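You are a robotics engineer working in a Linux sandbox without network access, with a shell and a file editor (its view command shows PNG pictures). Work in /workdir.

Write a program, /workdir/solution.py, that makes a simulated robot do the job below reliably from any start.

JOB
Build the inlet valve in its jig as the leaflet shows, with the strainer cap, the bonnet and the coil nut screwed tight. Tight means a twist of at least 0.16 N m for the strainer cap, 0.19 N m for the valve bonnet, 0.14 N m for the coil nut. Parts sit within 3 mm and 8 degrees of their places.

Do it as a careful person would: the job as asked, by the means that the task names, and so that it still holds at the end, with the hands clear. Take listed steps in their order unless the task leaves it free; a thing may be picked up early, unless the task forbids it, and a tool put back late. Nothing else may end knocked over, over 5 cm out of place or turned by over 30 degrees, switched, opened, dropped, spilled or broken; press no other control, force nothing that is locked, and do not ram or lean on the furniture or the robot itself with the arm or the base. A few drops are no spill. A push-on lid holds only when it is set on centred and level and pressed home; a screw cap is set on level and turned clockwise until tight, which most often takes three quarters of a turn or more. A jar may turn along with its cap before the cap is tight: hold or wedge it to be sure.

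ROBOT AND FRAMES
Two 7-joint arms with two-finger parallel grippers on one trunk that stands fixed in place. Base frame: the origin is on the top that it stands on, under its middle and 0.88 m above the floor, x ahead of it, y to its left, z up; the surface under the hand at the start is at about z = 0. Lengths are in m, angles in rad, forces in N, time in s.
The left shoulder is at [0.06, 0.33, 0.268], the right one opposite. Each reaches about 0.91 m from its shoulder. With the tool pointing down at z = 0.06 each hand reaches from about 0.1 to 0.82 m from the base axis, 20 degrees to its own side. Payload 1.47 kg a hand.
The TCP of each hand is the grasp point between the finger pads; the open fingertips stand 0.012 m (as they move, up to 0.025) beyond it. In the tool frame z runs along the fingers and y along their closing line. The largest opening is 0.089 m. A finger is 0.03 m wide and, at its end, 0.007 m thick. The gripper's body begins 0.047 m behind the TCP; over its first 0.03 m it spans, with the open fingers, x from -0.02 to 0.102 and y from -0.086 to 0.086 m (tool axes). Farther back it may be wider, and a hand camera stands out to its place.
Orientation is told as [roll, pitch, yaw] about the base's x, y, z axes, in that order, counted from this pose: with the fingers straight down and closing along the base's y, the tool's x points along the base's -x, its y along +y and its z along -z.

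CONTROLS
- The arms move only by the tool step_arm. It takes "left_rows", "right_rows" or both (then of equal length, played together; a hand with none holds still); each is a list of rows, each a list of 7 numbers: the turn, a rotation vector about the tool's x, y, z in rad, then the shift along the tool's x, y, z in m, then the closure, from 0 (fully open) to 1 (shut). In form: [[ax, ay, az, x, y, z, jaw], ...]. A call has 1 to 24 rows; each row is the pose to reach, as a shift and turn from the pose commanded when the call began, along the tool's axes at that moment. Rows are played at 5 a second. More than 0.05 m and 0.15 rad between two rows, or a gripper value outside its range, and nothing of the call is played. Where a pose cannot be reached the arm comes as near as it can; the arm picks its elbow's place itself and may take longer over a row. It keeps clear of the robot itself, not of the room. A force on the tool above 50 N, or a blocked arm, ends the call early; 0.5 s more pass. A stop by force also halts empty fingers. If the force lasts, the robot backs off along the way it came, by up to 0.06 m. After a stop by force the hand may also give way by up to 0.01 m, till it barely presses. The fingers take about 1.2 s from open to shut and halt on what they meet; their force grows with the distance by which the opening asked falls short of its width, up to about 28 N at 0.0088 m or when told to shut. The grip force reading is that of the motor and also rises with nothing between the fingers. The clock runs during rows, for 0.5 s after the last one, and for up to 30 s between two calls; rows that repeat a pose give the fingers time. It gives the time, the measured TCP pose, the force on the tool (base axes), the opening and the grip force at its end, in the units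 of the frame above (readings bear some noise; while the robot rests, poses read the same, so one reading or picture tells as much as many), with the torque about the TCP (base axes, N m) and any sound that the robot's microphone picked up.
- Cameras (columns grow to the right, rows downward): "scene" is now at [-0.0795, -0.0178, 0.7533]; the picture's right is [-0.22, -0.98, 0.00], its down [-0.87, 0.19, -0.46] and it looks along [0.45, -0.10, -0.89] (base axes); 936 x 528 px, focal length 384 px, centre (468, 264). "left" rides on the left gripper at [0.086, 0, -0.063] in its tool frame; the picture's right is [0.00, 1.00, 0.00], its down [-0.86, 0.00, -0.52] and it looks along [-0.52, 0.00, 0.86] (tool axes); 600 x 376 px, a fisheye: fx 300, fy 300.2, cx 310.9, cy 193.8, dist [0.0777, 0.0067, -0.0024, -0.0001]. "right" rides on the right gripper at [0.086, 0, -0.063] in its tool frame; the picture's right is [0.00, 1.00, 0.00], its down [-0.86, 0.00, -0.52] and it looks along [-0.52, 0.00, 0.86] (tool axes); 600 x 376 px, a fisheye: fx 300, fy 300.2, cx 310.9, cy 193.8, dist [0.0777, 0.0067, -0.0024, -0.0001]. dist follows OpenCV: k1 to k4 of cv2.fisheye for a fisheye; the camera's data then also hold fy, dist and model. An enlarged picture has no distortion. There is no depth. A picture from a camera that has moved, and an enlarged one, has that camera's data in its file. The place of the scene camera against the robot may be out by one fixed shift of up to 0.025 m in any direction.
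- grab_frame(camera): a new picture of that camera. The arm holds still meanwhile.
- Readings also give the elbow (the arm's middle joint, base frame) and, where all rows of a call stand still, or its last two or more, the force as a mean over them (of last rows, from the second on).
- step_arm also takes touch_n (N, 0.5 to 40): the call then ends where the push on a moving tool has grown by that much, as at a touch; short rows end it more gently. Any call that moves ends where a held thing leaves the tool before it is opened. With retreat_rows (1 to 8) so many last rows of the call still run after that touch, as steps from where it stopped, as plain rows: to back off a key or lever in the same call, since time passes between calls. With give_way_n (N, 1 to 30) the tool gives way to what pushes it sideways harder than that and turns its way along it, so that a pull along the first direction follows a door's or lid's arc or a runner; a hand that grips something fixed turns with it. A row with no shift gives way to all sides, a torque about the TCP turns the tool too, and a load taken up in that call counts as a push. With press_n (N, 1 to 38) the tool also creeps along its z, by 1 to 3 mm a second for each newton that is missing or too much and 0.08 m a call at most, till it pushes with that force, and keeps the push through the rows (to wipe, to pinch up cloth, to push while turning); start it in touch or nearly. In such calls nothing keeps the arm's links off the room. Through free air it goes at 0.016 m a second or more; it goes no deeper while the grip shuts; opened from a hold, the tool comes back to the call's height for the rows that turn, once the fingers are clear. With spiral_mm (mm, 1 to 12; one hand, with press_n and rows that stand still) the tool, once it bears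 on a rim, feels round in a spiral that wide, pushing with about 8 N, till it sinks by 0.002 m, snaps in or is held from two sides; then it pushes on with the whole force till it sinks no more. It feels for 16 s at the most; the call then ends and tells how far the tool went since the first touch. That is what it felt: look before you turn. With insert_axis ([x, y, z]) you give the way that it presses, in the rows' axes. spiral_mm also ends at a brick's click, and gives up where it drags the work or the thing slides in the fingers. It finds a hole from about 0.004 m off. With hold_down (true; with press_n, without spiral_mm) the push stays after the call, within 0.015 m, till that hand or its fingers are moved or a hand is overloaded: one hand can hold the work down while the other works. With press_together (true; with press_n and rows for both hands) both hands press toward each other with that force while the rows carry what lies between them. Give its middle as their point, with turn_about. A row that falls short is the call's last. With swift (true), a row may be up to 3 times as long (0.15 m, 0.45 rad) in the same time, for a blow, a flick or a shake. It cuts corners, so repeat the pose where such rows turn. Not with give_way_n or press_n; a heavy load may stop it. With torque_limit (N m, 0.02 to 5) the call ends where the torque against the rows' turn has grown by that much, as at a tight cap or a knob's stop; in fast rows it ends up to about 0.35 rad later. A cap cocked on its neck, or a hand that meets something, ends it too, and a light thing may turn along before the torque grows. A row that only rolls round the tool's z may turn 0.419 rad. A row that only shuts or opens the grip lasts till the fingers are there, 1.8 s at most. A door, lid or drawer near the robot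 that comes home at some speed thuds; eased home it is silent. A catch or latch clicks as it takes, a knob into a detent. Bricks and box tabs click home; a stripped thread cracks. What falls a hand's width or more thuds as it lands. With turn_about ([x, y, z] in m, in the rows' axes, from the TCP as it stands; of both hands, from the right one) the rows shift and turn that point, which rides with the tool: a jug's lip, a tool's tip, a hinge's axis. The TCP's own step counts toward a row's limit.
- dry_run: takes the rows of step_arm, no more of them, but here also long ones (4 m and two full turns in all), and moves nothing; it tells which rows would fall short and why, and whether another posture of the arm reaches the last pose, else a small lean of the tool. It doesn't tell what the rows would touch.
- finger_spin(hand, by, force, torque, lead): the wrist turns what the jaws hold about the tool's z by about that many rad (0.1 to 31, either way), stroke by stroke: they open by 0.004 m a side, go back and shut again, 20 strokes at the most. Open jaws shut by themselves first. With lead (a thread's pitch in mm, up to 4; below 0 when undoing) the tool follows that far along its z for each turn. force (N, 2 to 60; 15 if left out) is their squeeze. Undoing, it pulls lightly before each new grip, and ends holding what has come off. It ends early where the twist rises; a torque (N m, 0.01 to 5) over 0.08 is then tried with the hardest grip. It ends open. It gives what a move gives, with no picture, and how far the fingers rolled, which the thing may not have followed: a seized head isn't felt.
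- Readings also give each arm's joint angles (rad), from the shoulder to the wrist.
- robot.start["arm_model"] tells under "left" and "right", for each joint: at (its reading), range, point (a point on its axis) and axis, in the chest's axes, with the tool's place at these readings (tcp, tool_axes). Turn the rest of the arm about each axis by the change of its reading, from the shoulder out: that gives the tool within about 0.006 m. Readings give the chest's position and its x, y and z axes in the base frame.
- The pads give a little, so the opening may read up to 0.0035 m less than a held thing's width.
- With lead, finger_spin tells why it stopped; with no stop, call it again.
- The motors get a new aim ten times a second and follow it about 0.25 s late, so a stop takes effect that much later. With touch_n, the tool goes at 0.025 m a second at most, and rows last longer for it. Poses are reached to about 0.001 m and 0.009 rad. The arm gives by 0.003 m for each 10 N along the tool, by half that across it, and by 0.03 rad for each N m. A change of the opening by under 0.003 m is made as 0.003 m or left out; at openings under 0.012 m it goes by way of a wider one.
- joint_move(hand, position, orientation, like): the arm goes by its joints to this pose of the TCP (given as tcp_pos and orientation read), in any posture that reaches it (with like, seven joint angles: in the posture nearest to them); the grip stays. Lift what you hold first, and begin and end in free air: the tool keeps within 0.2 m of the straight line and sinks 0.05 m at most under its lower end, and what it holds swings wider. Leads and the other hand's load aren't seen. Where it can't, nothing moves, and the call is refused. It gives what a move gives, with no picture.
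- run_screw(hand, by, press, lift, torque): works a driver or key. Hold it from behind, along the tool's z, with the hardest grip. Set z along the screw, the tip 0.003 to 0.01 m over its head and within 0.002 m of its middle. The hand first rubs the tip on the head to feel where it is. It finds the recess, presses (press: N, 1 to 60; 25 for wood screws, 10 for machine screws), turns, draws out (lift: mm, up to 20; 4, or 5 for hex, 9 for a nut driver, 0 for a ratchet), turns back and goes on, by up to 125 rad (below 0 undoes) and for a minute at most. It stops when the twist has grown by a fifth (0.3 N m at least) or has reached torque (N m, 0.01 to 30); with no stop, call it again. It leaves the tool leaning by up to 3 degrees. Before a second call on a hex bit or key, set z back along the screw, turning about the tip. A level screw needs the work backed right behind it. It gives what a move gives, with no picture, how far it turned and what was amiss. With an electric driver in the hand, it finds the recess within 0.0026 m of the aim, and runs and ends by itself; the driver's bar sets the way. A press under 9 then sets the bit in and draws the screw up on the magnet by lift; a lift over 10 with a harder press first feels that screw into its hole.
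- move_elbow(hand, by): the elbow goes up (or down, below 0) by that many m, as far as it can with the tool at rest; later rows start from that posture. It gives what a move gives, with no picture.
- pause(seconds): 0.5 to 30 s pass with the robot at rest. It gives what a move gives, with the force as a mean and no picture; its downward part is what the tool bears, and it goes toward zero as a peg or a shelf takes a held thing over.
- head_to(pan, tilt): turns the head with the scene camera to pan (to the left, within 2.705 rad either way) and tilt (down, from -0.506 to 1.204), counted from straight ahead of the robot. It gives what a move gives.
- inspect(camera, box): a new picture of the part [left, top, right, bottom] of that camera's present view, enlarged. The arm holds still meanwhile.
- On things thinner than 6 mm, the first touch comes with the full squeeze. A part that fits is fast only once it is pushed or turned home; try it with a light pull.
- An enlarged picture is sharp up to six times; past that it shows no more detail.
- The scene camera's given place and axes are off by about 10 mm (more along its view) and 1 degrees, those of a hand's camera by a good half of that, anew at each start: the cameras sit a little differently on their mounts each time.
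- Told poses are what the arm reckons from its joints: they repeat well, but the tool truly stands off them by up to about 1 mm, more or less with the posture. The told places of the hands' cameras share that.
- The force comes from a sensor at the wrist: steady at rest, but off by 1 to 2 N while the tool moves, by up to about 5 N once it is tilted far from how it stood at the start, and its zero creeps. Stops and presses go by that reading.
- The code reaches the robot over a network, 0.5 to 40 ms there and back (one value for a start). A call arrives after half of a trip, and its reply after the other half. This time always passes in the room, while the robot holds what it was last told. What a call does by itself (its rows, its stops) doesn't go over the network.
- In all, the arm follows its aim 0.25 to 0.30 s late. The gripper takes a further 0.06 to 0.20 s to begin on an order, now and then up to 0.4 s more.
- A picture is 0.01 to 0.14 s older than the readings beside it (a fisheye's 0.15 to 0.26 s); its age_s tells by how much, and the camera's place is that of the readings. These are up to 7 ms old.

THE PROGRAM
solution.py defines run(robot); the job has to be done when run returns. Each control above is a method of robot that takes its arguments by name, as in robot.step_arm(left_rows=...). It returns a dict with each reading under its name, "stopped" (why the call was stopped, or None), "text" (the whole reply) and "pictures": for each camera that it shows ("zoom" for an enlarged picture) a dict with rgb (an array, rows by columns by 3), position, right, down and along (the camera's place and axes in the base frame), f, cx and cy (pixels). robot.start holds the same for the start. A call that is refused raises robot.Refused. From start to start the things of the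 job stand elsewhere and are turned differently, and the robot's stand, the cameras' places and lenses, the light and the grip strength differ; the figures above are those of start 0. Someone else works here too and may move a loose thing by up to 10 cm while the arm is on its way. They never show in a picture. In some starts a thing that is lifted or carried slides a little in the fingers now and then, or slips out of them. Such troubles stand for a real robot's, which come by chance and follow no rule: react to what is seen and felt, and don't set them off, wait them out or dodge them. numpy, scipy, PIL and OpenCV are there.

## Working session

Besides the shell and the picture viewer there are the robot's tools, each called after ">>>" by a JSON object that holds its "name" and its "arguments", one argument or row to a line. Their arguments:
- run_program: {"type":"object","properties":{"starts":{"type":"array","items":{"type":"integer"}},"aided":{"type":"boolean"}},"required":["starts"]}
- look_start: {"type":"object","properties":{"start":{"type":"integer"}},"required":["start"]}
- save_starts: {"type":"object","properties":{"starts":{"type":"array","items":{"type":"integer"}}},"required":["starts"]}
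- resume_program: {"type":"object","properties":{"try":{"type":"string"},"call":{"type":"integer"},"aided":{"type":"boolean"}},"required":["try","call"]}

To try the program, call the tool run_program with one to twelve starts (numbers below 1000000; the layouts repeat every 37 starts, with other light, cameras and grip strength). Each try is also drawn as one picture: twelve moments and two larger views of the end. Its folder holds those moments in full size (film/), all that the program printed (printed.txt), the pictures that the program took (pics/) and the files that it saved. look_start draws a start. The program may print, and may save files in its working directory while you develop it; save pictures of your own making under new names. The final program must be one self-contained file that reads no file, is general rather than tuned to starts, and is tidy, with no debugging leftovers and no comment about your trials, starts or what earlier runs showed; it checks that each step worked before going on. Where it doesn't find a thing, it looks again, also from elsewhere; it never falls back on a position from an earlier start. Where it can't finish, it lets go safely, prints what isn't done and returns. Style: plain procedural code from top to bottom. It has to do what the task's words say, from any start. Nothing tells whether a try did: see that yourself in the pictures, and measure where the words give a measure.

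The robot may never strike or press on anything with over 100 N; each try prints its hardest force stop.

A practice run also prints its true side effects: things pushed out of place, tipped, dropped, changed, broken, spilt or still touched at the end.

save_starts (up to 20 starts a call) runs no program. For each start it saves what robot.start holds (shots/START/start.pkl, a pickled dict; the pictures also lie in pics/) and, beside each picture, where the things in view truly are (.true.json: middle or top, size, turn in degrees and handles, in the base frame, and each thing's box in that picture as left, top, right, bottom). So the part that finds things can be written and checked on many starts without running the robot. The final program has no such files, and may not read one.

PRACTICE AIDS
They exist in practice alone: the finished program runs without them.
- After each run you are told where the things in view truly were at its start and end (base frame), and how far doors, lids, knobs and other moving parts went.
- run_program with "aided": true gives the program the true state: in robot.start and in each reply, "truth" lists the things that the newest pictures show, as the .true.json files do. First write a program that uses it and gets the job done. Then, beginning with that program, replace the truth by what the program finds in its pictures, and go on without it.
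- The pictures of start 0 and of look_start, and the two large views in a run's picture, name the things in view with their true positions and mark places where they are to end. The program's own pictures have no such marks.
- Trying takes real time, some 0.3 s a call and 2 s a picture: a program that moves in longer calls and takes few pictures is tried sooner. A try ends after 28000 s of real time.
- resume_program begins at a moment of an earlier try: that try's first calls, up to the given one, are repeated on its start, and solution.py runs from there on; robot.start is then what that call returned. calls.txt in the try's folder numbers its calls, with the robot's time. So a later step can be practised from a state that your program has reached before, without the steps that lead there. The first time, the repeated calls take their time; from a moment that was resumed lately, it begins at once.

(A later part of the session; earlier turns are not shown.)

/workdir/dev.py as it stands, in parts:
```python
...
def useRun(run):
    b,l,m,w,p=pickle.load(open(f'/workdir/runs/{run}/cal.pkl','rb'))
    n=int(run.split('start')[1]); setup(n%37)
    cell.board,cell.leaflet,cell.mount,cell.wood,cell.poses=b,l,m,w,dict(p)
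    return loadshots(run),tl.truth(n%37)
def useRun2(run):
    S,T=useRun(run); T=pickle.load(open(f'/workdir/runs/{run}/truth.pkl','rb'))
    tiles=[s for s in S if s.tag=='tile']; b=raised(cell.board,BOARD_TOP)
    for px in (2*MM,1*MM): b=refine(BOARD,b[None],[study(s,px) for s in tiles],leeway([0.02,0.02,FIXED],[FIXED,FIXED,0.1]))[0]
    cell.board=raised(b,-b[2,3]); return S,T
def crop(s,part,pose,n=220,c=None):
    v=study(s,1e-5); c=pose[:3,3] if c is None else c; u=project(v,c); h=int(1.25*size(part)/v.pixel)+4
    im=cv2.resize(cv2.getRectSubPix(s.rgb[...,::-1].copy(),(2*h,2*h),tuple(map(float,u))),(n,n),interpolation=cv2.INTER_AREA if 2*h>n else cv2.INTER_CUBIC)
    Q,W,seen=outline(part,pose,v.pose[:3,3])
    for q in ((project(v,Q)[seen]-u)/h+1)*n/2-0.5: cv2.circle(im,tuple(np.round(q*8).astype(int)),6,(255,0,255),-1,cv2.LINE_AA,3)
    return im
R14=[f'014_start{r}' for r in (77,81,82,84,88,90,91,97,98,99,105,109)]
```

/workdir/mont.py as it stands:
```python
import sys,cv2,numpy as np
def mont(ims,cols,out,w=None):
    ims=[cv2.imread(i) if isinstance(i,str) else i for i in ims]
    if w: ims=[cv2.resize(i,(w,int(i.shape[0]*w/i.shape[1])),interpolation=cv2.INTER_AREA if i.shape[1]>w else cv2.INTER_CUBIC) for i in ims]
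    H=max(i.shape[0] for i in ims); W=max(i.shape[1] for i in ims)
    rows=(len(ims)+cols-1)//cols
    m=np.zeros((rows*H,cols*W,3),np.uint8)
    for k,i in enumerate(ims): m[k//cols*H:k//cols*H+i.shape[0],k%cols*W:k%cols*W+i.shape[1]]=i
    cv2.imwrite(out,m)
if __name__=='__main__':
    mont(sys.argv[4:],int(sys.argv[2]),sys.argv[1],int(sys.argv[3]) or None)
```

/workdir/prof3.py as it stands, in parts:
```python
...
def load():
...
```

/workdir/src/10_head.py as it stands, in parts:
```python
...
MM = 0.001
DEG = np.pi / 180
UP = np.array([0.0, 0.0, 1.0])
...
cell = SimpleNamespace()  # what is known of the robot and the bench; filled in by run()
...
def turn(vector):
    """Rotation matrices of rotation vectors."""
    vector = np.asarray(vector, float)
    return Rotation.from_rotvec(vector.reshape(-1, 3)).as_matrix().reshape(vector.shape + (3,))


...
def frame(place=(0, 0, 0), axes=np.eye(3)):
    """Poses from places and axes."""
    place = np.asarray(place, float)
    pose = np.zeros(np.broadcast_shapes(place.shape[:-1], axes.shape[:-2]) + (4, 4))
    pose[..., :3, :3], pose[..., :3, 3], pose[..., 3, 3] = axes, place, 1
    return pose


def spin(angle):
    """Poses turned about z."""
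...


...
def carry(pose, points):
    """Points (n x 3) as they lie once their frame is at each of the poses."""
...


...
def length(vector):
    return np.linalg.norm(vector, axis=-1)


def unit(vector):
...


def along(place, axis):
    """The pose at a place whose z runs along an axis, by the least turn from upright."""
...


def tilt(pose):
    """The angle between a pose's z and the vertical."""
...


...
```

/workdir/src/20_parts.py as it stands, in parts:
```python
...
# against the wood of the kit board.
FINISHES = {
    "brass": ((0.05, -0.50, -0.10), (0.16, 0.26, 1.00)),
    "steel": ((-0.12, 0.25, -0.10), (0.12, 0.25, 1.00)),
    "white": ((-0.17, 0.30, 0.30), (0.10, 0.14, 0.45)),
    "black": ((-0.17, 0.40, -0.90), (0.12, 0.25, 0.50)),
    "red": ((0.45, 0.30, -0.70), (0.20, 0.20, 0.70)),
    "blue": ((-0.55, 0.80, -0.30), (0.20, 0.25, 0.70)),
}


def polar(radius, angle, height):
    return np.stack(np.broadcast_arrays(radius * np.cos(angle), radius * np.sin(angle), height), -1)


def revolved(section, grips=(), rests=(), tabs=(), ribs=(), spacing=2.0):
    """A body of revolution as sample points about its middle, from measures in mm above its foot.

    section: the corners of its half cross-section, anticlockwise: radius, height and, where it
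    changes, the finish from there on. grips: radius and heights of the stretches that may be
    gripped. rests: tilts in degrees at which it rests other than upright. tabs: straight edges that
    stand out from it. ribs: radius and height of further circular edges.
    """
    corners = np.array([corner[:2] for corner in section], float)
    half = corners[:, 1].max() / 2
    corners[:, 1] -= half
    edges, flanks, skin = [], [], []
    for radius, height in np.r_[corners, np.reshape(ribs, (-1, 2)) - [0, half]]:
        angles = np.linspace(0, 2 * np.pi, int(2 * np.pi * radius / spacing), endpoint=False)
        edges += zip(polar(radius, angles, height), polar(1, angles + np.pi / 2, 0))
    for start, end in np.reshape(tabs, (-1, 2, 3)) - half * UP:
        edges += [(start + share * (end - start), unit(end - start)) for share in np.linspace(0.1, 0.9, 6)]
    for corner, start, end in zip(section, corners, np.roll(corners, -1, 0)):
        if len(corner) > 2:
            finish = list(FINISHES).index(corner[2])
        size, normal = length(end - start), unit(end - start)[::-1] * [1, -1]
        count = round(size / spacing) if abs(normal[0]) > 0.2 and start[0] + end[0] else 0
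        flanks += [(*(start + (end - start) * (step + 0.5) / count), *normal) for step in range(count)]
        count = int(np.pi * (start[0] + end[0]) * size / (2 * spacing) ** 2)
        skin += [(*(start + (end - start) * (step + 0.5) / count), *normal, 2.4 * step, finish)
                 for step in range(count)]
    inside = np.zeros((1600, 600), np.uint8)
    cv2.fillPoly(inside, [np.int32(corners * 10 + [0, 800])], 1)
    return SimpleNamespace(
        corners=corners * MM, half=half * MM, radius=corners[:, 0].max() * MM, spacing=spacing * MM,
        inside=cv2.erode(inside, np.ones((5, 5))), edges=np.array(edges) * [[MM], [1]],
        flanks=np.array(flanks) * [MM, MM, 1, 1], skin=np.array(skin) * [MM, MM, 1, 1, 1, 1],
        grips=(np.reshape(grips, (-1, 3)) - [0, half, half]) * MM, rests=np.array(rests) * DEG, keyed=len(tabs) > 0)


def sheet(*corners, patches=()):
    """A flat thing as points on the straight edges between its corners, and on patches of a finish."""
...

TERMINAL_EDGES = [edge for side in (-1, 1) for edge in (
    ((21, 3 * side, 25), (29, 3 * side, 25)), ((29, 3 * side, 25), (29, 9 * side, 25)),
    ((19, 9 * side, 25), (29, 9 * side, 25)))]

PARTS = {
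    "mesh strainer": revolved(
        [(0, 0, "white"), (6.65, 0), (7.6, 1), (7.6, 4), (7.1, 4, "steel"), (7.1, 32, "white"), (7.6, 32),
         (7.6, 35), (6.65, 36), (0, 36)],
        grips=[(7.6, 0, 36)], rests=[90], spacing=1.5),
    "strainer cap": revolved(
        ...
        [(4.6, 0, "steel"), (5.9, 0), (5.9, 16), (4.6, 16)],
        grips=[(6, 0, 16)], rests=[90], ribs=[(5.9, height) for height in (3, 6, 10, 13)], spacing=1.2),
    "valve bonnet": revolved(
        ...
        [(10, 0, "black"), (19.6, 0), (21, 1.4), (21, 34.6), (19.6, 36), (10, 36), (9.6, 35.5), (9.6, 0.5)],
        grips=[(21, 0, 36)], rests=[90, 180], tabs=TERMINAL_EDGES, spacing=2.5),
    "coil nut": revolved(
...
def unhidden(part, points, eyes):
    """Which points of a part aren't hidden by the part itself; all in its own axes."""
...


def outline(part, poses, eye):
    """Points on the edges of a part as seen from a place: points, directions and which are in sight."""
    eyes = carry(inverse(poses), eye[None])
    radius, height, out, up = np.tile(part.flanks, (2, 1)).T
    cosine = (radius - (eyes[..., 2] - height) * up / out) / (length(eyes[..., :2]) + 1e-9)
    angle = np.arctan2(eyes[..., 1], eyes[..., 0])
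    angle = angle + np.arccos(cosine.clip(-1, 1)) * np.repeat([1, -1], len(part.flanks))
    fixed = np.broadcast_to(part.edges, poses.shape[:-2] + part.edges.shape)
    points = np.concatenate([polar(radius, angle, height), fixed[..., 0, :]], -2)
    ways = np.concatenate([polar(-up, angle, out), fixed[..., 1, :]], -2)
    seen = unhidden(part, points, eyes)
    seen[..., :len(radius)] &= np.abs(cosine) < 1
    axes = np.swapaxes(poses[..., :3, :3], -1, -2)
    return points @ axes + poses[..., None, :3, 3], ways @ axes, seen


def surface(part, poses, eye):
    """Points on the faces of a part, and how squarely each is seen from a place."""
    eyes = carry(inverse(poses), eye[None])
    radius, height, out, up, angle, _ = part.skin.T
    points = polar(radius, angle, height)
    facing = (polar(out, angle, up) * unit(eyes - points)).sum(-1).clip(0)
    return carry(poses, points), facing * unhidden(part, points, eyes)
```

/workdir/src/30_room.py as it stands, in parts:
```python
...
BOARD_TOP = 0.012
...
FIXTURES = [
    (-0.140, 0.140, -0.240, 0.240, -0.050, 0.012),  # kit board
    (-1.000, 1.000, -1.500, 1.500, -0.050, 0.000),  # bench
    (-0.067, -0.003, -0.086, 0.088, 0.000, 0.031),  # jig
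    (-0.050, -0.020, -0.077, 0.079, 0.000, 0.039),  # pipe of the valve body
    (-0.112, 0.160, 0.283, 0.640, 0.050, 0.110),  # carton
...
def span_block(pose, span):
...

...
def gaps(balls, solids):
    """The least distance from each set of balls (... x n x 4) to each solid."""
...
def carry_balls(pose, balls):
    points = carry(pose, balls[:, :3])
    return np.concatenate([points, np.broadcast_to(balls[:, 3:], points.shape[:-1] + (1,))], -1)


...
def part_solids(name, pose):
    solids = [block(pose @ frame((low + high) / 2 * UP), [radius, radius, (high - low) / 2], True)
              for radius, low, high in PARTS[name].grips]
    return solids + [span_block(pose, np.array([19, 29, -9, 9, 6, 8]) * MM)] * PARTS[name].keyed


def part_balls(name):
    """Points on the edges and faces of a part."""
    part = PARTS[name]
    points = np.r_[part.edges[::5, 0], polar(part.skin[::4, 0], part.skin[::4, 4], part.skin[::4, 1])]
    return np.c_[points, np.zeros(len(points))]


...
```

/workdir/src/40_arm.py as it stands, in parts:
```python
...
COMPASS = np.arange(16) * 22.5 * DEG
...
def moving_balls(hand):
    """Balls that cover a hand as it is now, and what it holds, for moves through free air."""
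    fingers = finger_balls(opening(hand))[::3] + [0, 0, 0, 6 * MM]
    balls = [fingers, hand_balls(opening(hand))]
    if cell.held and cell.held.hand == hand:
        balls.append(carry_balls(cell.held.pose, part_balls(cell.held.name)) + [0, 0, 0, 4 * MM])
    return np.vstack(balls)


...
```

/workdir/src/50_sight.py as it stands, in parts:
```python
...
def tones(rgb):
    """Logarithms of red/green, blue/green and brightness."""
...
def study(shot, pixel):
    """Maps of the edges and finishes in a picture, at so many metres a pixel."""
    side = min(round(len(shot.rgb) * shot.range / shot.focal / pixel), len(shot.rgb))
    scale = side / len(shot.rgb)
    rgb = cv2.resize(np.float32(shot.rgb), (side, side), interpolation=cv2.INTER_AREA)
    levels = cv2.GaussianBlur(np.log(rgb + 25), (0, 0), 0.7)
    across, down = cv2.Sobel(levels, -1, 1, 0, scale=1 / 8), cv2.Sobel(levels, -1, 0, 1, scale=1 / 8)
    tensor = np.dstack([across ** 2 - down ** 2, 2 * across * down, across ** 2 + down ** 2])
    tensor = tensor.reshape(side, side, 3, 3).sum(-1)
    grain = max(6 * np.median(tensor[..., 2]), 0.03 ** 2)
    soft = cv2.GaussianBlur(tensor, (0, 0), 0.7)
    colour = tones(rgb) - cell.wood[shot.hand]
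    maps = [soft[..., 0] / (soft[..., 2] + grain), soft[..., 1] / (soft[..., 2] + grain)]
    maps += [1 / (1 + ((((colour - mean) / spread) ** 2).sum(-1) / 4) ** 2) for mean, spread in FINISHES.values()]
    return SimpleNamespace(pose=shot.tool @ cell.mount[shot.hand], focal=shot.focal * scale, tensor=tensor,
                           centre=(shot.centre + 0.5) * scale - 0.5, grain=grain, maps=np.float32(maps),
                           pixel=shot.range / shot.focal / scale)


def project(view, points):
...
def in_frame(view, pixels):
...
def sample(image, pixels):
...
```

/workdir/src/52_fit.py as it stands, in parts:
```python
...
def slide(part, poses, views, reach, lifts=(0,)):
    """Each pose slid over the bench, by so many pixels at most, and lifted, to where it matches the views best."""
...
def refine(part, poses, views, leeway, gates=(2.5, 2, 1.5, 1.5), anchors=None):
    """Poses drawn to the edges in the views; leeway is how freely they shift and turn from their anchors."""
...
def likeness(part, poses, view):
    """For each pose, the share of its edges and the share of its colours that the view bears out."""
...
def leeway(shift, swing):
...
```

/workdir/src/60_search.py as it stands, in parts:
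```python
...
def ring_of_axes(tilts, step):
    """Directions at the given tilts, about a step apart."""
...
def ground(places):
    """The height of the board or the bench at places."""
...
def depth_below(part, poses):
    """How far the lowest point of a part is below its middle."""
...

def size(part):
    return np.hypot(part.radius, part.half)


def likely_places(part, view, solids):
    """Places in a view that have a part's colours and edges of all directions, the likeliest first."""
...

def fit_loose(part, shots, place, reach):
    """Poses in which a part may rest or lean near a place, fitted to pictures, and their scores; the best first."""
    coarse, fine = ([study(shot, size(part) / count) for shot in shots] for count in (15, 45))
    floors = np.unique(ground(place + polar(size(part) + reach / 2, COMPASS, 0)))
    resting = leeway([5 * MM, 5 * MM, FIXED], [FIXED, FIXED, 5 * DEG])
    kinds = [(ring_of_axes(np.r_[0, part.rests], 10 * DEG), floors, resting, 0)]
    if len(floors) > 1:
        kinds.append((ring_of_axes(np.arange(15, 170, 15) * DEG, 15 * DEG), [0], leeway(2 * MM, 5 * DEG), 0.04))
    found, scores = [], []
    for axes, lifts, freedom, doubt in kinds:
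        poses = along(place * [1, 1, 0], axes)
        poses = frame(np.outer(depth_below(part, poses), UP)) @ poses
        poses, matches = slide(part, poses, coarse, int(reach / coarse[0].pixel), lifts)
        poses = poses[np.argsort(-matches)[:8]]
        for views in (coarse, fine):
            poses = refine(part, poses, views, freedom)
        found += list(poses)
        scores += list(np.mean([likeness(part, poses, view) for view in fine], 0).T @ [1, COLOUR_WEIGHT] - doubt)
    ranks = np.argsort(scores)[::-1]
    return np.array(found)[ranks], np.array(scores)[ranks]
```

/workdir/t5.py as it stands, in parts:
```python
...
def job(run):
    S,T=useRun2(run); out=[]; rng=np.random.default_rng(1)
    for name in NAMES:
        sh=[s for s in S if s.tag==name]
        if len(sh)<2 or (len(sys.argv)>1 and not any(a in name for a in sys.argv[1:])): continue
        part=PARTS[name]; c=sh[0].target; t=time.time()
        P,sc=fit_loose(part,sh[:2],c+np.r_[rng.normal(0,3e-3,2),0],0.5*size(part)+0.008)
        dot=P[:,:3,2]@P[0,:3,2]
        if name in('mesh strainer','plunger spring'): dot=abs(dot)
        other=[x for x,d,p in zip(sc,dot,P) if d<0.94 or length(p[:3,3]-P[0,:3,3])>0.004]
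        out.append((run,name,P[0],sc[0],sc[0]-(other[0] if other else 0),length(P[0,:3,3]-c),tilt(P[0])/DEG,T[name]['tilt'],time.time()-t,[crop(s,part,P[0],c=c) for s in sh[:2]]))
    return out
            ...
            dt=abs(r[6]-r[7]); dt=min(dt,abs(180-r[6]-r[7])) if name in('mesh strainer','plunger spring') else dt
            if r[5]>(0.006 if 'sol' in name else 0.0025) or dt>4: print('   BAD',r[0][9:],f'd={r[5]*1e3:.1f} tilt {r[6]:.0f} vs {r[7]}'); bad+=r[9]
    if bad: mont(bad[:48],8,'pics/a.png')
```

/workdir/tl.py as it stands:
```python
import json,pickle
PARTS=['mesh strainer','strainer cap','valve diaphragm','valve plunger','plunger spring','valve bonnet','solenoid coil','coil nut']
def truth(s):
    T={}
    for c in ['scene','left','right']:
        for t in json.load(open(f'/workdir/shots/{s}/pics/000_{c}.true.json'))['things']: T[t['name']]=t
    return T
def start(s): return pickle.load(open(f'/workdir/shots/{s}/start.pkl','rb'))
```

View /workdir/pics/a.png

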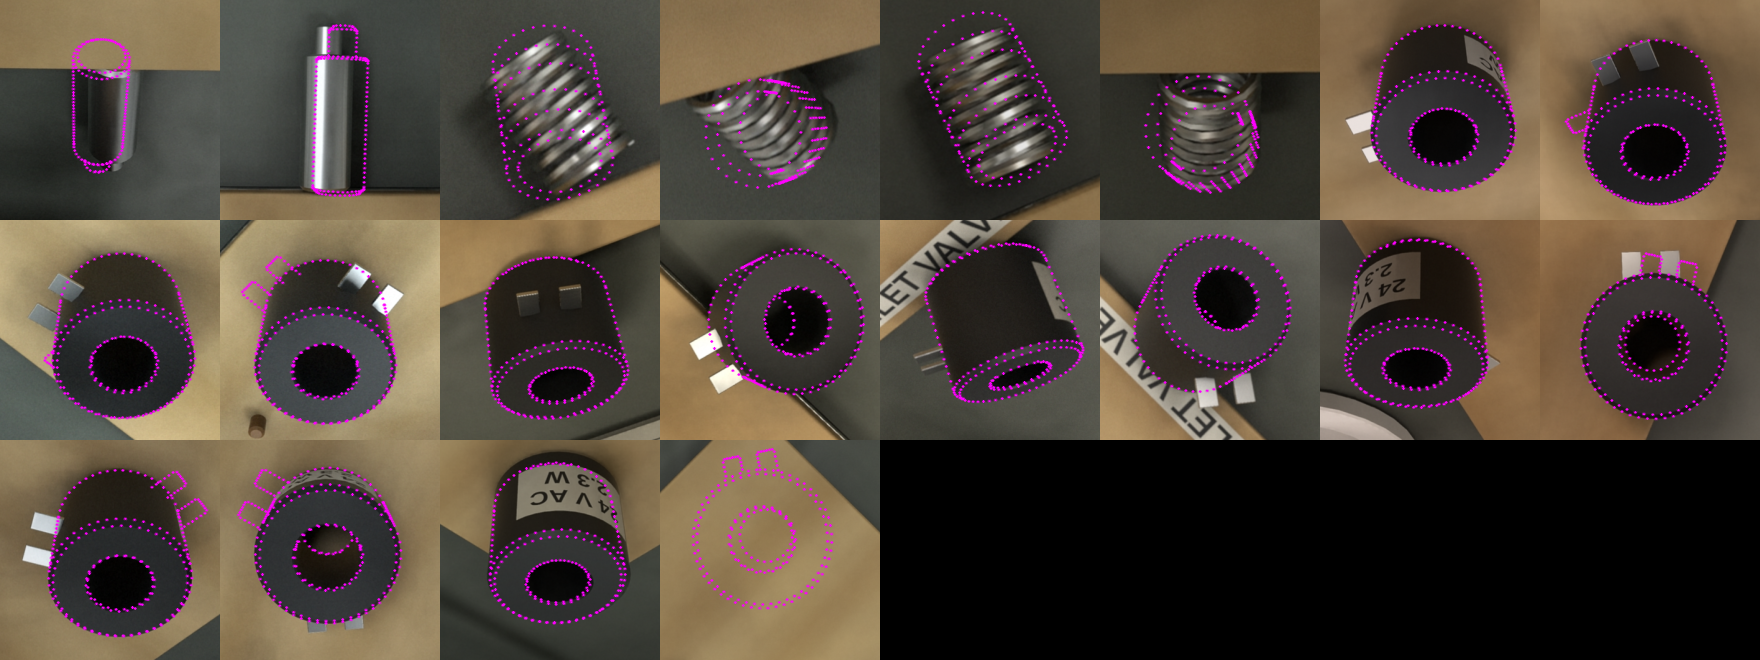

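```bash
cd /workdir; cat > t6.py <<'E'
from dev import *
res=pickle.load(open('fits.pkl','rb')); ims=[]; row=[]
body=PARTS['solenoid coil']
for run in ('014_start77','014_start81','014_start88','014_start99'):
    S,T=useRun2(run); r=[r for r in res if r[0]==run and r[1]=='solenoid coil'][0]
    c=r[2][:3,3]; d=np.array(T['solenoid coil']['centre'])-c; print(d*1e3,np.arctan2(d[1],d[0])/DEG,T['solenoid coil']['yaw'])
    pose=frame(c)@spin((T['solenoid coil']['yaw']+90)*DEG)
    if pose[:2,0]@d[:2]<0: pose=pose@spin(np.pi); print('flipped')
    sh=[s for s in S if s.tag=='solenoid coil']
    acc=0;W=1e-9
    for s in sh:
        v=study(s,1e-5); a,z=np.meshgrid(np.linspace(0,2*np.pi,660),np.linspace(18,-18,180)*MM)
        P=carry(pose,polar(0.021,a,z).reshape(-1,3)).reshape(180,660,3); n=polar(1,a,0)@pose[:3,:3].T
        w=((n*unit(v.pose[:3,3]-P)).sum(-1).clip(0)**6)[...,None]
        acc=acc+w*sample(np.float32(s.rgb[...,::-1]),project(v,P)); W=W+w
    ims.append(np.uint8(np.clip(acc/W*1.5,0,255)))
    # height scan of the terminals
    sc=[]
    for h in np.arange(10,30,1.):
        tb=sheet((0,0,0),(1,0,0)); E=revolved([(0,0,'black'),(.1,0),(.1,36),(0,36)],tabs=[((a[0],a[1],h),(b[0],b[1],h)) for a,b in TERMINAL_EDGES]); E.inside=body.inside; E.radius=body.radius; E.flanks=E.flanks[:0]
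        sc.append(np.mean([likeness(E,pose@spin(np.arange(-2,3)*DEG),study(s,0.5*MM))[0] for s in sh],0).max())
    print(np.round(sc,2))
mont(ims,2,'pics/a.png')
E
python3 t6.py
```

```text
[-0.3518 -4.1736 -0.0615] -94.8187731433039 178.0
[0.1  0.15 0.21 0.21 0.2  0.24 0.22 0.18 0.19 0.2  0.25 0.34 0.49 0.71 0.68 0.43 0.28 0.18 0.12 0.08]
[ 1.6252 -3.806  -0.0615] -66.87732038441457 -170.0
[0.11 0.11 0.13 0.11 0.08 0.06 0.08 0.11 0.17 0.28 0.37 0.38 0.59 0.69 0.51 0.32 0.17 0.08 0.05 0.04]
[ 2.6912 -3.9338 -0.2592] -55.62304853797883 -156.0
[0.13 0.16 0.16 0.19 0.2  0.23 0.24 0.25 0.21 0.23 0.25 0.34 0.55 0.72 0.52 0.28 0.24 0.33 0.24 0.18]
[-1.7018  2.528  -0.0615] 123.9477009856037 29.0
[0.11 0.15 0.16 0.55 0.47 0.37 0.37 0.26 0.14 0.13 0.23 0.38 0.54 0.75 0.6  0.34 0.24 0.15 0.13 0.1 ]
```

View /workdir/pics/a.png

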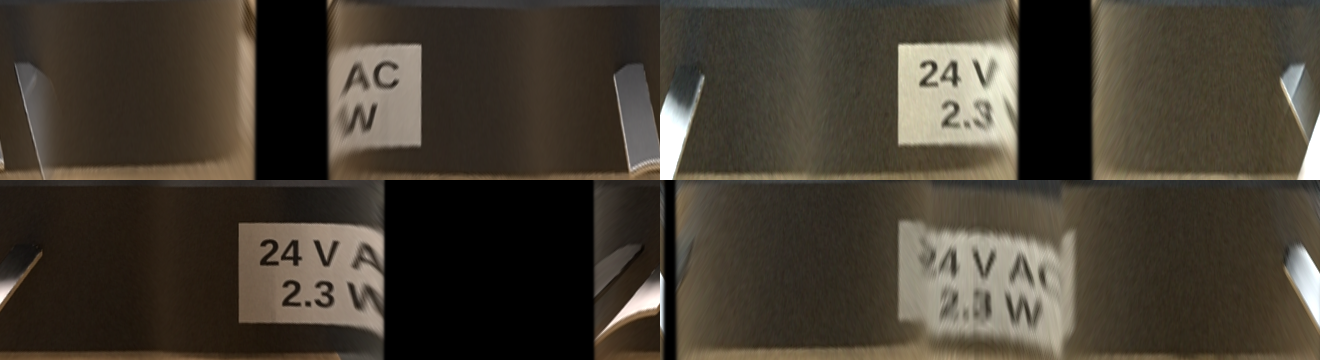

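```bash
cd /workdir; cat > t6.py <<'E'
from dev import *
ims=[]
for run,name,ks in (('014_start77','plunger spring',(0,)),('014_start90','plunger spring',(1,)),('014_start109','plunger spring',(0,1)),('014_start97','plunger spring',(2,)),('014_start99','valve plunger',(0,1,2)),('014_start97','valve plunger',(0,)),('014_start77','valve plunger',(0,))):
    S,T=useRun(run); sh=[s for s in S if s.tag==name]
    for k in ks:
        s=sh[k]; v=study(s,1e-5); u=project(v,s.target); h=int(1.2*size(PARTS[name])/v.pixel)
        ims.append(cv2.resize(cv2.getRectSubPix(s.rgb[...,::-1].copy(),(2*h,2*h),tuple(map(float,u))),(300,300),interpolation=cv2.INTER_CUBIC))
mont(ims,5,'pics/a.png')
E
python3 t6.py
```

```text
(no output)
```

View /workdir/pics/a.png

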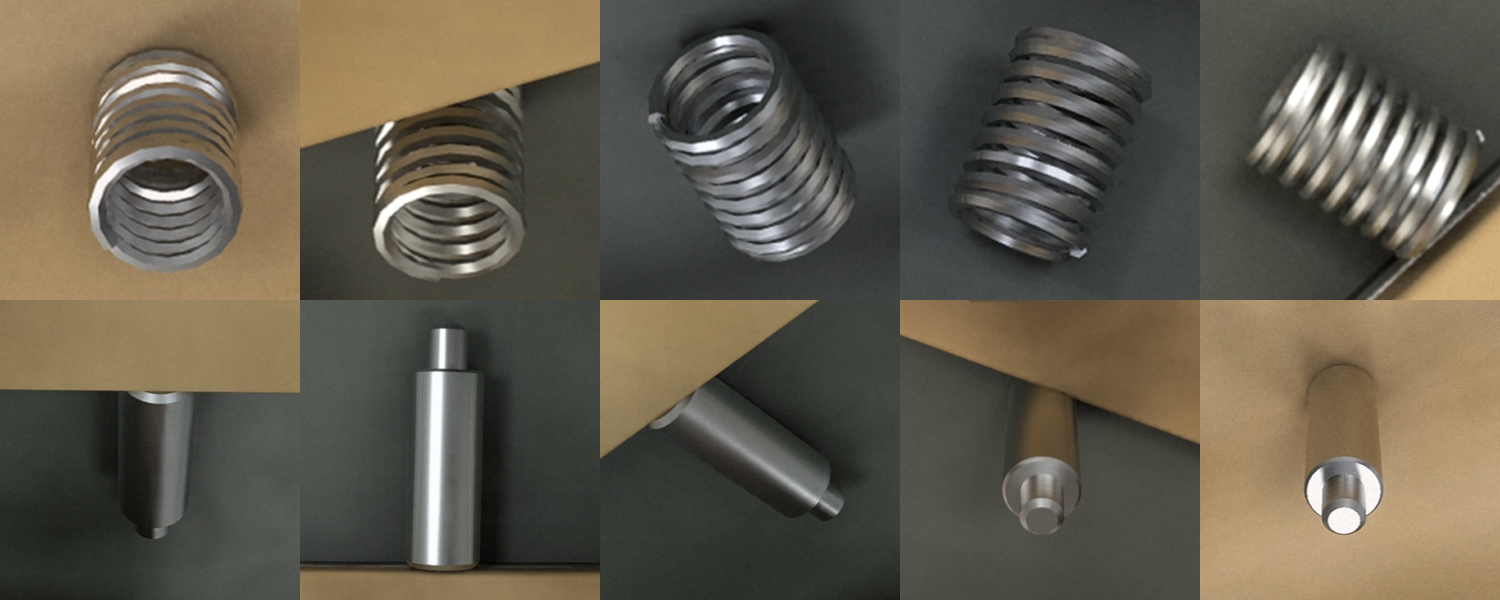

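```bash
cd /workdir; python3 - <<'E'
s=open('src/20_parts.py').read()
s=s.replace("def revolved(section, grips=(), rests=(), tabs=(), ribs=(), spacing=2.0):","def revolved(section, grips=(), rests=(), marks=(), ribs=(), spacing=2.0):")
s=s.replace('''tabs: straight edges that
    stand out from it. ribs''','''marks: straight edges that
    tell how it is turned. ribs''')
s=s.replace('''    for start, end in np.reshape(tabs, (-1, 2, 3)) - half * UP:
        edges += [(start + share * (end - start), unit(end - start)) for share in np.linspace(0.1, 0.9, 6)]
''','''    plain = len(edges)
    for start, end in np.reshape(marks, (-1, 2, 3)) - half * UP:
        edges += [(start + share * (end - start), unit(end - start)) for share in np.linspace(0.1, 0.9, 5)]
''')
s=s.replace("keyed=len(tabs) > 0)","marks=len(edges) - plain)")
a=s.index('TERMINAL_EDGES = '); b=s.index('PARTS = {')
s=s[:a]+'''TERMINAL_EDGES = [((x, y * side, 23.2), (to_x, to_y * side, 23.2)) for side in (-1, 1)
                  for x, y, to_x, to_y in ((21.5, 3, 29, 3), (29, 3, 29, 9), (20, 9, 29, 9))]
LABEL_EDGES = [polar(21.2, np.array(angles) * DEG, np.array(heights)) for angles, heights in
               [((start, start + 20), (height, height)) for start in range(130, 230, 20) for height in (7, 27.3)]
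               + [((angle, angle), (7, 27.3)) for angle in (130, 230)]]

'''+s[b:]
s=s.replace("tabs=TERMINAL_EDGES","marks=TERMINAL_EDGES + LABEL_EDGES")
s=s.replace("ribs=[(5.9, height) for height in (3, 6, 10, 13)]","ribs=[(5.9, height) for height in np.arange(1.6, 15, 1.6)]")
s=s.replace('''def outline(part''','''def over_board(points, eye):
    """Which points aren't hidden behind the board's edge."""
    if cell.board is None:
        return True
    sunk = (BOARD_TOP - points[..., 2:]).clip(0)
    crossings = points + (eye - points) * sunk / (eye - points)[..., 2:]
    return (sunk[..., 0] < 2 * MM) | (ground(crossings) == 0)


def outline(part''')
s=s.replace('''    return points @ axes + poses[..., None, :3, 3], ways @ axes, seen
''','''    points = carry(poses, points)
    return points, ways @ np.swapaxes(poses[..., :3, :3], -1, -2), seen & (not part.half or over_board(points, eye))
''').replace('''    axes = np.swapaxes(poses[..., :3, :3], -1, -2)
    points = carry''','''    points = carry''')
s=s.replace('''    return carry(poses, points), facing * unhidden(part, points, eyes)
''','''    facing, points = facing * unhidden(part, points, eyes), carry(poses, points)
    return points, facing * (not part.half or over_board(points, eye))
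''')
open('src/20_parts.py','w').write(s)
s=open('src/30_room.py').read()
s=s.replace("np.array([19, 29, -9, 9, 6, 8]) * MM)] * PARTS[name].keyed","np.array([19, 29, -9, 9, 4, 6]) * MM)] * bool(PARTS[name].marks)")
open('src/30_room.py','w').write(s)
s=open('src/50_sight.py').read()
s=s.replace('''    return SimpleNamespace(pose=shot.tool''','''    busy = cv2.GaussianBlur(soft[..., 2] / (soft[..., 2] + grain), (0, 0), 1.5)
    maps[2 + list(FINISHES).index("steel")] *= (2 * busy).clip(0, 1)  # plain grey is the bench
    return SimpleNamespace(pose=shot.tool''')
open('src/50_sight.py','w').write(s)
s=open('src/60_search.py').read()
a=s.index('def fit_loose')
s=s[:a]+'''def scored(part, poses, views):
    """How well the views bear out each pose."""
    return np.mean([likeness(part, poses, view) for view in views], 0).T @ [1, COLOUR_WEIGHT]


def turned_to_marks(part, pose, views):
    """The pose turned about its axis, and if need be over, to where the part's marks are seen."""
    marks = SimpleNamespace(**{**vars(part), "edges": part.edges[-part.marks:], "flanks": part.flanks[:0]})
    poses = pose @ frame(axes=turn([[0, 0, 0], [np.pi, 0, 0]]))[:, None] @ spin(np.arange(0, 360, 3) * DEG)
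    poses = poses.reshape(-1, 4, 4)
    return poses[(scored(marks, poses, views) + 0.05 * poses[:, 2, 2]).argmax()]


def fit_loose(part, shots, place, reach):
    """Poses in which a part may rest or lean near a place, fitted to pictures, and their scores; the best first."""
    coarse, middling, fine = ([study(shot, size(part) / count) for shot in shots] for count in (15, 30, 50))
    floors = np.unique(ground(place + polar(size(part) + reach / 2, COMPASS, 0)))
    resting = leeway([5 * MM, 5 * MM, FIXED], [FIXED, FIXED, 5 * DEG])
    kinds = [(ring_of_axes(np.r_[0, part.rests], 10 * DEG), floors, resting, 0)]
    if len(floors) > 1:
        kinds.append((ring_of_axes(np.arange(15, 170, 15) * DEG, 15 * DEG), [0], leeway(2 * MM, 5 * DEG), 0.05))
    found, scores = [], []
    for axes, lifts, freedom, doubt in kinds:
        poses = along(place * [1, 1, 0], axes)
        poses = frame(np.outer(depth_below(part, poses), UP)) @ poses
        poses, matches = slide(part, poses, coarse, int(reach / coarse[0].pixel), lifts)
        poses = poses[np.argsort(-matches)[:8]]
        poses = np.r_[refine(part, poses, coarse, freedom), slide(part, poses, middling, 5)[0]]
        if part.marks:
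            poses = poses[[scored(part, poses, middling).argmax()]]
            poses = np.array([turned_to_marks(part, pose, middling) for pose in poses])
        for views in (middling, fine):
            poses = refine(part, poses, views, freedom)
        found += list(poses)
        scores += list(scored(part, poses, fine) - doubt)
    ranks = np.argsort(scores)[::-1]
    return np.array(found)[ranks], np.array(scores)[ranks]
'''
open('src/60_search.py','w').write(s)
s=open('t5.py').read()
s=s.replace("        dot=P[:,:3,2]@P[0,:3,2]\n","        dot=P[:,:3,2]@P[0,:3,2]\n        if 'sol' in name: c=c-P[0,:3,0]*0.004\n").replace("(0.006 if 'sol' in name else 0.0025)","0.0025")
open('t5.py','w').write(s)
E
OMP_NUM_THREADS=1 python3 t5.py
cat > t7.py <<'E'
from dev import *
res=pickle.load(open('fits.pkl','rb')); D={f:[] for f in list(FINISHES)+['wood','bench']}
for run in R14:
    S,T=useRun2(run)
    for r in res:
        if r[0]!=run or r[5]>0.0025: continue
        part=PARTS[r[1]]
        for s in [s for s in S if s.tag==r[1]]:
            v=study(s,1e-5); P,f=surface(part,r[2],v.pose[:3,3]); c=sample(tones(s.rgb),project(v,P))-cell.wood[s.hand]
            for k,n in enumerate(FINISHES):
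                m=(part.skin[:,5]==k)&(f>np.random.rand(len(f)))
                if m.sum(): D[n].append(c[m][np.random.randint(m.sum(),size=40)])
            P=r[2][:3,3]*[1,1,0]+polar(size(part)*1.5,COMPASS,0); P[:,2]=ground(P); u=project(v,P); c=sample(tones(s.rgb),u)-cell.wood[s.hand]; ok=in_frame(v,u)
            D['wood'].append(c[ok&(P[:,2]>0)]); D['bench'].append(c[ok&(P[:,2]==0)])
for n in D:
    X=np.vstack(D[n]); print(n,np.percentile(X,[10,50,90],axis=0).T.round(2).tolist())
E
python3 t7.py
```

```text
mesh strainer t 0.3 105/64 108/63 101/44 93/53 98/49 94/55 98/59 108/26 100/45 97/59 103/43 103/63
strainer cap t 0.4 121/40 93/15 114/34 103/31 106/46 108/32 108/13 115/16 110/23 113/34 99/27 110/34
valve diaphragm t 0.4 95/56 107/34 103/63 101/26 100/50 94/51 103/63 105/62 100/29 99/29 100/59 92/22
valve plunger t 0.3 85/45 85/50 89/51 87/47 88/43 45/5 89/52 93/30 82/1 75/31 96/58
   BAD 90 d=20.7 tilt 90 vs 0
   BAD 99 d=8.0 tilt 90 vs 90
plunger spring t 0.4 93/33 91/31 87/37 89/22 86/33 100/56 88/28 58/4 89/38 91/35 75/10 85/23
   BAD 97 d=3.8 tilt 45 vs 90
   BAD 105 d=3.5 tilt 52 vs 90
valve bonnet t 1.1 99/38 103/28 96/27 98/33 96/28 102/41 96/30 103/36 93/19 100/23 90/9 91/29
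solenoid coil t 0.5 108/108 110/110 109/39 103/41 113/113 103/103 107/107 113/113 106/106 44/7 111/111
   BAD 105 d=16.1 tilt 90 vs 0
coil nut t 0.5 107/44 105/33 110/35 109/40 113/48 110/52 111/34 112/49 108/43 92/28 96/23
brass [[-0.03, 0.04, 0.18], [-0.55, -0.35, -0.18], [-0.8, -0.29, 0.43]]
steel [[-0.16, -0.07, 0.02], [-0.02, 0.15, 0.27], [-0.62, -0.26, 0.11]]
white [[-0.15, -0.13, -0.03], [0.15, 0.22, 0.24], [-0.55, 0.18, 0.49]]
black [[-0.17, -0.15, -0.02], [0.08, 0.27, 0.31], [-1.72, -0.89, -0.43]]
red [[0.33, 0.48, 0.54], [0.08, 0.15, 0.19], [-1.18, -0.81, -0.58]]
blue [[-0.6, -0.49, -0.29], [0.52, 0.68, 0.73], [-0.96, -0.36, -0.13]]
wood [[-0.02, 0.0, 0.02], [-0.03, -0.0, 0.03], [-0.17, 0.05, 0.2]]
bench [[-0.19, -0.17, -0.0], [-0.0, 0.23, 0.26], [-0.72, -0.4, -0.08]]
```

```bash
cd /workdir; python3 - <<'E'
s=open('src/20_parts.py').read()
a=s.index('FINISHES = {'); b=s.index('def polar')
s=s[:a]+'''FINISHES = {
    "brass": ((0.06, -0.40, -0.20), (0.12, 0.14, 0.80)),
    "steel": ((-0.10, 0.17, -0.10), (0.10, 0.18, 0.90)),
    "white": ((-0.13, 0.22, 0.30), (0.07, 0.10, 0.35)),
    "black": ((-0.14, 0.26, -1.15), (0.08, 0.14, 0.40)),
    "red": ((0.48, 0.15, -0.80), (0.14, 0.12, 0.50)),
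    "blue": ((-0.50, 0.68, -0.45), (0.15, 0.15, 0.50)),
}


'''+s[b:]
open('src/20_parts.py','w').write(s)
s=open('src/60_search.py').read()
a=s.index('def fit_loose')
s=s[:a]+'''def unlikely(part, poses, leaning):
    """A penalty for poses that reach into the board or the bench, or that lean on nothing."""
    room = gaps(carry_balls(poses, part_balls(part)), [span_block(cell.board, span) for span in FIXTURES[:2]])
    misfit = np.abs(room).sum(-1) if leaning else -room.min(-1)
    return 0.05 * leaning + 0.05 * (misfit / MM - 1.5).clip(0, 6)


def fit_loose(part, shots, place, reach):
    """Poses in which a part may rest or lean near a place, fitted to pictures, and their scores; the best first."""
    coarse, middling, fine = ([study(shot, size(part) / count) for shot in shots] for count in (15, 30, 50))
    floors = np.unique(ground(place + polar(size(part) + reach / 2, COMPASS, 0)))
    kinds = [(ring_of_axes([lean], 10 * DEG), floors, False) for lean in np.r_[0, part.rests]]
    if len(floors) > 1:
        kinds.append((ring_of_axes(np.arange(15, 170, 15) * DEG, 15 * DEG), [0], True))
    found, scores = [], []
    for axes, lifts, leaning in kinds:
        freedom = leeway(2 * MM, 5 * DEG) if leaning else leeway([5 * MM, 5 * MM, FIXED], [FIXED, FIXED, 5 * DEG])
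        poses = along(place * [1, 1, 0], axes)
        poses = frame(np.outer(depth_below(part, poses), UP)) @ poses
        poses, matches = slide(part, poses, coarse, int(reach / coarse[0].pixel), lifts)
        poses = poses[np.argsort(-matches)[:8]]
        poses = np.r_[refine(part, poses, coarse, freedom), slide(part, poses, middling, 6)[0]]
        if part.marks:
            poses = turned_to_marks(part, poses[scored(part, poses, middling).argmax()], middling)[None]
        for views in (middling, fine):
            poses = refine(part, poses, views, freedom)
        found += list(poses)
        scores += list(scored(part, poses, fine) - unlikely(part, poses, leaning))
    ranks = np.argsort(scores)[::-1]
    return np.array(found)[ranks], np.array(scores)[ranks]
'''
open('src/60_search.py','w').write(s)
s=open('src/30_room.py').read()
s=s.replace('''def part_balls(name):
    """Points on the edges and faces of a part."""
    part = PARTS[name]
''','''def part_balls(part):
    """Points on the edges and faces of a part."""
''')
open('src/30_room.py','w').write(s)
s=open('src/40_arm.py').read()
s=s.replace("part_balls(cell.held.name)","part_balls(PARTS[cell.held.name])")
open('src/40_arm.py','w').write(s)
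E
OMP_NUM_THREADS=1 python3 t5.py
```

```text
mesh strainer t 0.4 106/65 107/65 102/47 93/53 98/50 94/55 99/60 106/48 100/49 98/60 104/62 103/64
strainer cap t 0.4 118/45 87/15 113/43 97/31 101/46 104/32 105/19 112/16 108/23 112/42 96/28 106/40
valve diaphragm t 0.5 95/59 107/68 103/67 101/59 100/54 94/55 103/67 104/63 99/60 99/63 99/63 91/56
valve plunger t 0.4 84/43 84/45 88/50 86/47 87/43 82/37 88/51 92/46 77/16 75/31 96/57
   BAD 99 d=2.7 tilt 90 vs 90
plunger spring t 0.5 93/33 91/31 87/35 89/45 85/33 100/57 88/27 56/5 89/37 91/31 64/6 84/23
   BAD 97 d=3.8 tilt 45 vs 90
   BAD 105 d=3.4 tilt 0 vs 90
valve bonnet t 1.2 96/40 102/47 92/26 97/37 90/28 101/41 93/38 98/41 91/35 98/53 88/18 88/30
solenoid coil t 0.9 106/52 107/85 106/39 101/42 109/51 97/48 105/47 107/82 104/79 38/34 109/52
   BAD 105 d=16.1 tilt 90 vs 0
coil nut t 0.5 103/42 102/30 110/35 108/40 113/53 110/52 111/35 112/54 107/43 92/29 96/23
```

```bash
cd /workdir; cat > t6.py <<'E'
from dev import *
ims=[]
for run,name in (('014_start97','plunger spring'),('014_start105','plunger spring'),('014_start99','valve plunger')):
    S,T=useRun2(run); sh=[s for s in S if s.tag==name]; part=PARTS[name]; c=sh[0].target
    for use in (sh[:2],sh):
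        P,sc=fit_loose(part,use,c,0.5*size(part)+0.008)
        k=[i for i in range(len(P)) if abs(tilt(P[i])/DEG-90)<1][0]
        print(run,len(use),'best',sc[0].round(2),round(tilt(P[0])/DEG),'lying',sc[k].round(2),((P[k,:3,3]-c)*1e3).round(1),unlikely(part,P[k:k+1],False),[np.round(likeness(part,P[k],study(s,size(part)/50)),2) for s in use])
    ims+=[crop(s,part,P[k],c=c,n=250) for s in sh]
mont(ims,6,'pics/a.png')
E
python3 t6.py
```

```text
014_start97 2 best 0.56 44 lying 0.51 [ 1.4 -0.4 -0.1] [0.] [array([0.19, 0.91]), array([0.15, 0.79])]
014_start97 3 best 0.52 0 lying 0.51 [ 0.6 -0.8 -0.1] [0.] [array([0.18, 0.9 ]), array([0.12, 0.79]), array([0.18, 0.9 ])]
014_start105 2 best 0.64 0 lying 0.57 [ 2.  -2.5 -0.1] [0.] [array([0.2 , 0.89]), array([0.23, 0.86])]
014_start105 3 best 0.6 0 lying 0.54 [ 2.  -2.3 -0.1] [0.] [array([0.16, 0.9 ]), array([0.24, 0.88]), array([0.16, 0.9 ])]
014_start99 2 best 0.76 90 lying 0.76 [2.7 0.2 0.5] [0.] [array([0.17, 0.86]), array([0.66, 0.89])]
014_start99 3 best 0.85 90 lying 0.85 [-0.4  0.8  0.5] [0.] [array([0.48, 0.91]), array([0.29, 0.95]), array([0.66, 0.96])]
```

View /workdir/pics/a.png

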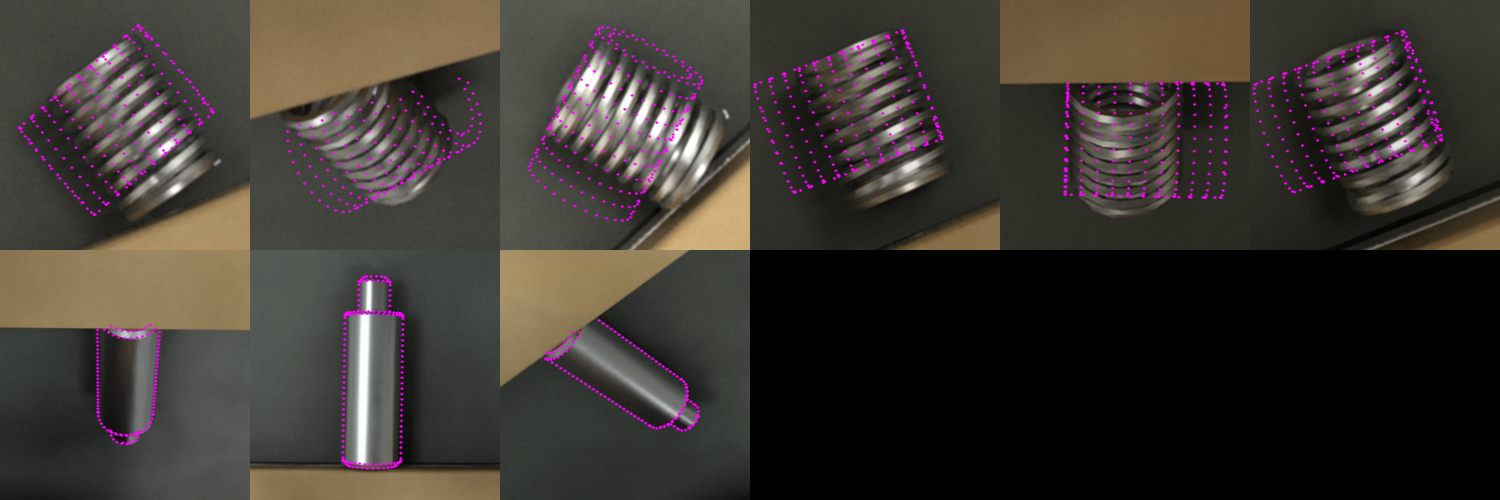

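```bash
cd /workdir; python3 - <<'E'
s=open('src/20_parts.py').read()
s=s.replace("marks=len(edges) - plain)","marks=len(edges) - plain,\n        size=size * MM, pixel=size * MM / (28 if len(ribs) else 15))")
s=s.replace("        size, normal = length(end - start), unit(end - start)[::-1] * [1, -1]\n        count = round(size / spacing)","        width, normal = length(end - start), unit(end - start)[::-1] * [1, -1]\n        count = round(width / spacing)")
s=s.replace("(start[0] + end[0]) * size / (2","(start[0] + end[0]) * width / (2")
s=s.replace("    corners[:, 1] -= half\n","    corners[:, 1] -= half\n    size = np.hypot(corners[:, 0].max(), half)\n")
open('src/20_parts.py','w').write(s)
s=open('src/60_search.py').read()
s=s.replace('''def size(part):
    return np.hypot(part.radius, part.half)


''','').replace('size(part)','part.size')
s=s.replace("([study(shot, part.size / count) for shot in shots] for count in (15, 30, 50))","([study(shot, pixel) for shot in shots]\n                              for pixel in (part.pixel, part.size / 30, part.size / 50))")
open('src/60_search.py','w').write(s)
E
echo "def size(p): return p.size" >> dev.py; OMP_NUM_THREADS=1 python3 t5.py spring;  sed 's/sh\[:2\],c+/sh[:3],c+/' t5.py > t5b.py;  OMP_NUM_THREADS=1 python3 t5b.py
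```

```text
plunger spring t 0.6 93/33 91/30 87/34 88/31 85/26 100/41 88/29 77/23 89/32 91/31 83/19 83/21
mesh strainer t 0.6 105/65 108/62 103/64 94/59 98/54 93/50 100/60 107/39 100/58 98/64 97/54 101/61
strainer cap t 0.7 113/45 97/28 113/48 97/26 105/49 107/36 103/14 106/13 105/23 109/43 86/28 105/45
valve diaphragm t 0.8 95/65 106/67 103/68 97/61 99/54 97/56 100/66 103/62 102/59 98/79 93/53 89/65
valve plunger t 0.5 85/46 83/45 89/56 84/51 85/43 81/41 89/58 95/40 85/24 73/45 91/51
plunger spring t 0.8 91/31 86/25 87/29 90/27 85/28 96/39 87/29 76/26 85/29 89/32 82/21 82/18
valve bonnet t 1.8 97/41 100/54 93/49 95/47 91/40 98/44 97/32 98/47 91/32 98/52 87/40 90/31
solenoid coil t 1.3 103/54 106/63 105/41 102/46 108/78 97/49 103/49 103/89 105/85 -1/0 109/59
   BAD 105 d=16.3 tilt 90 vs 0
coil nut t 0.8 101/27 95/30 112/41 109/45 107/44 103/48 109/40 108/44 107/47 86/22 93/26
```

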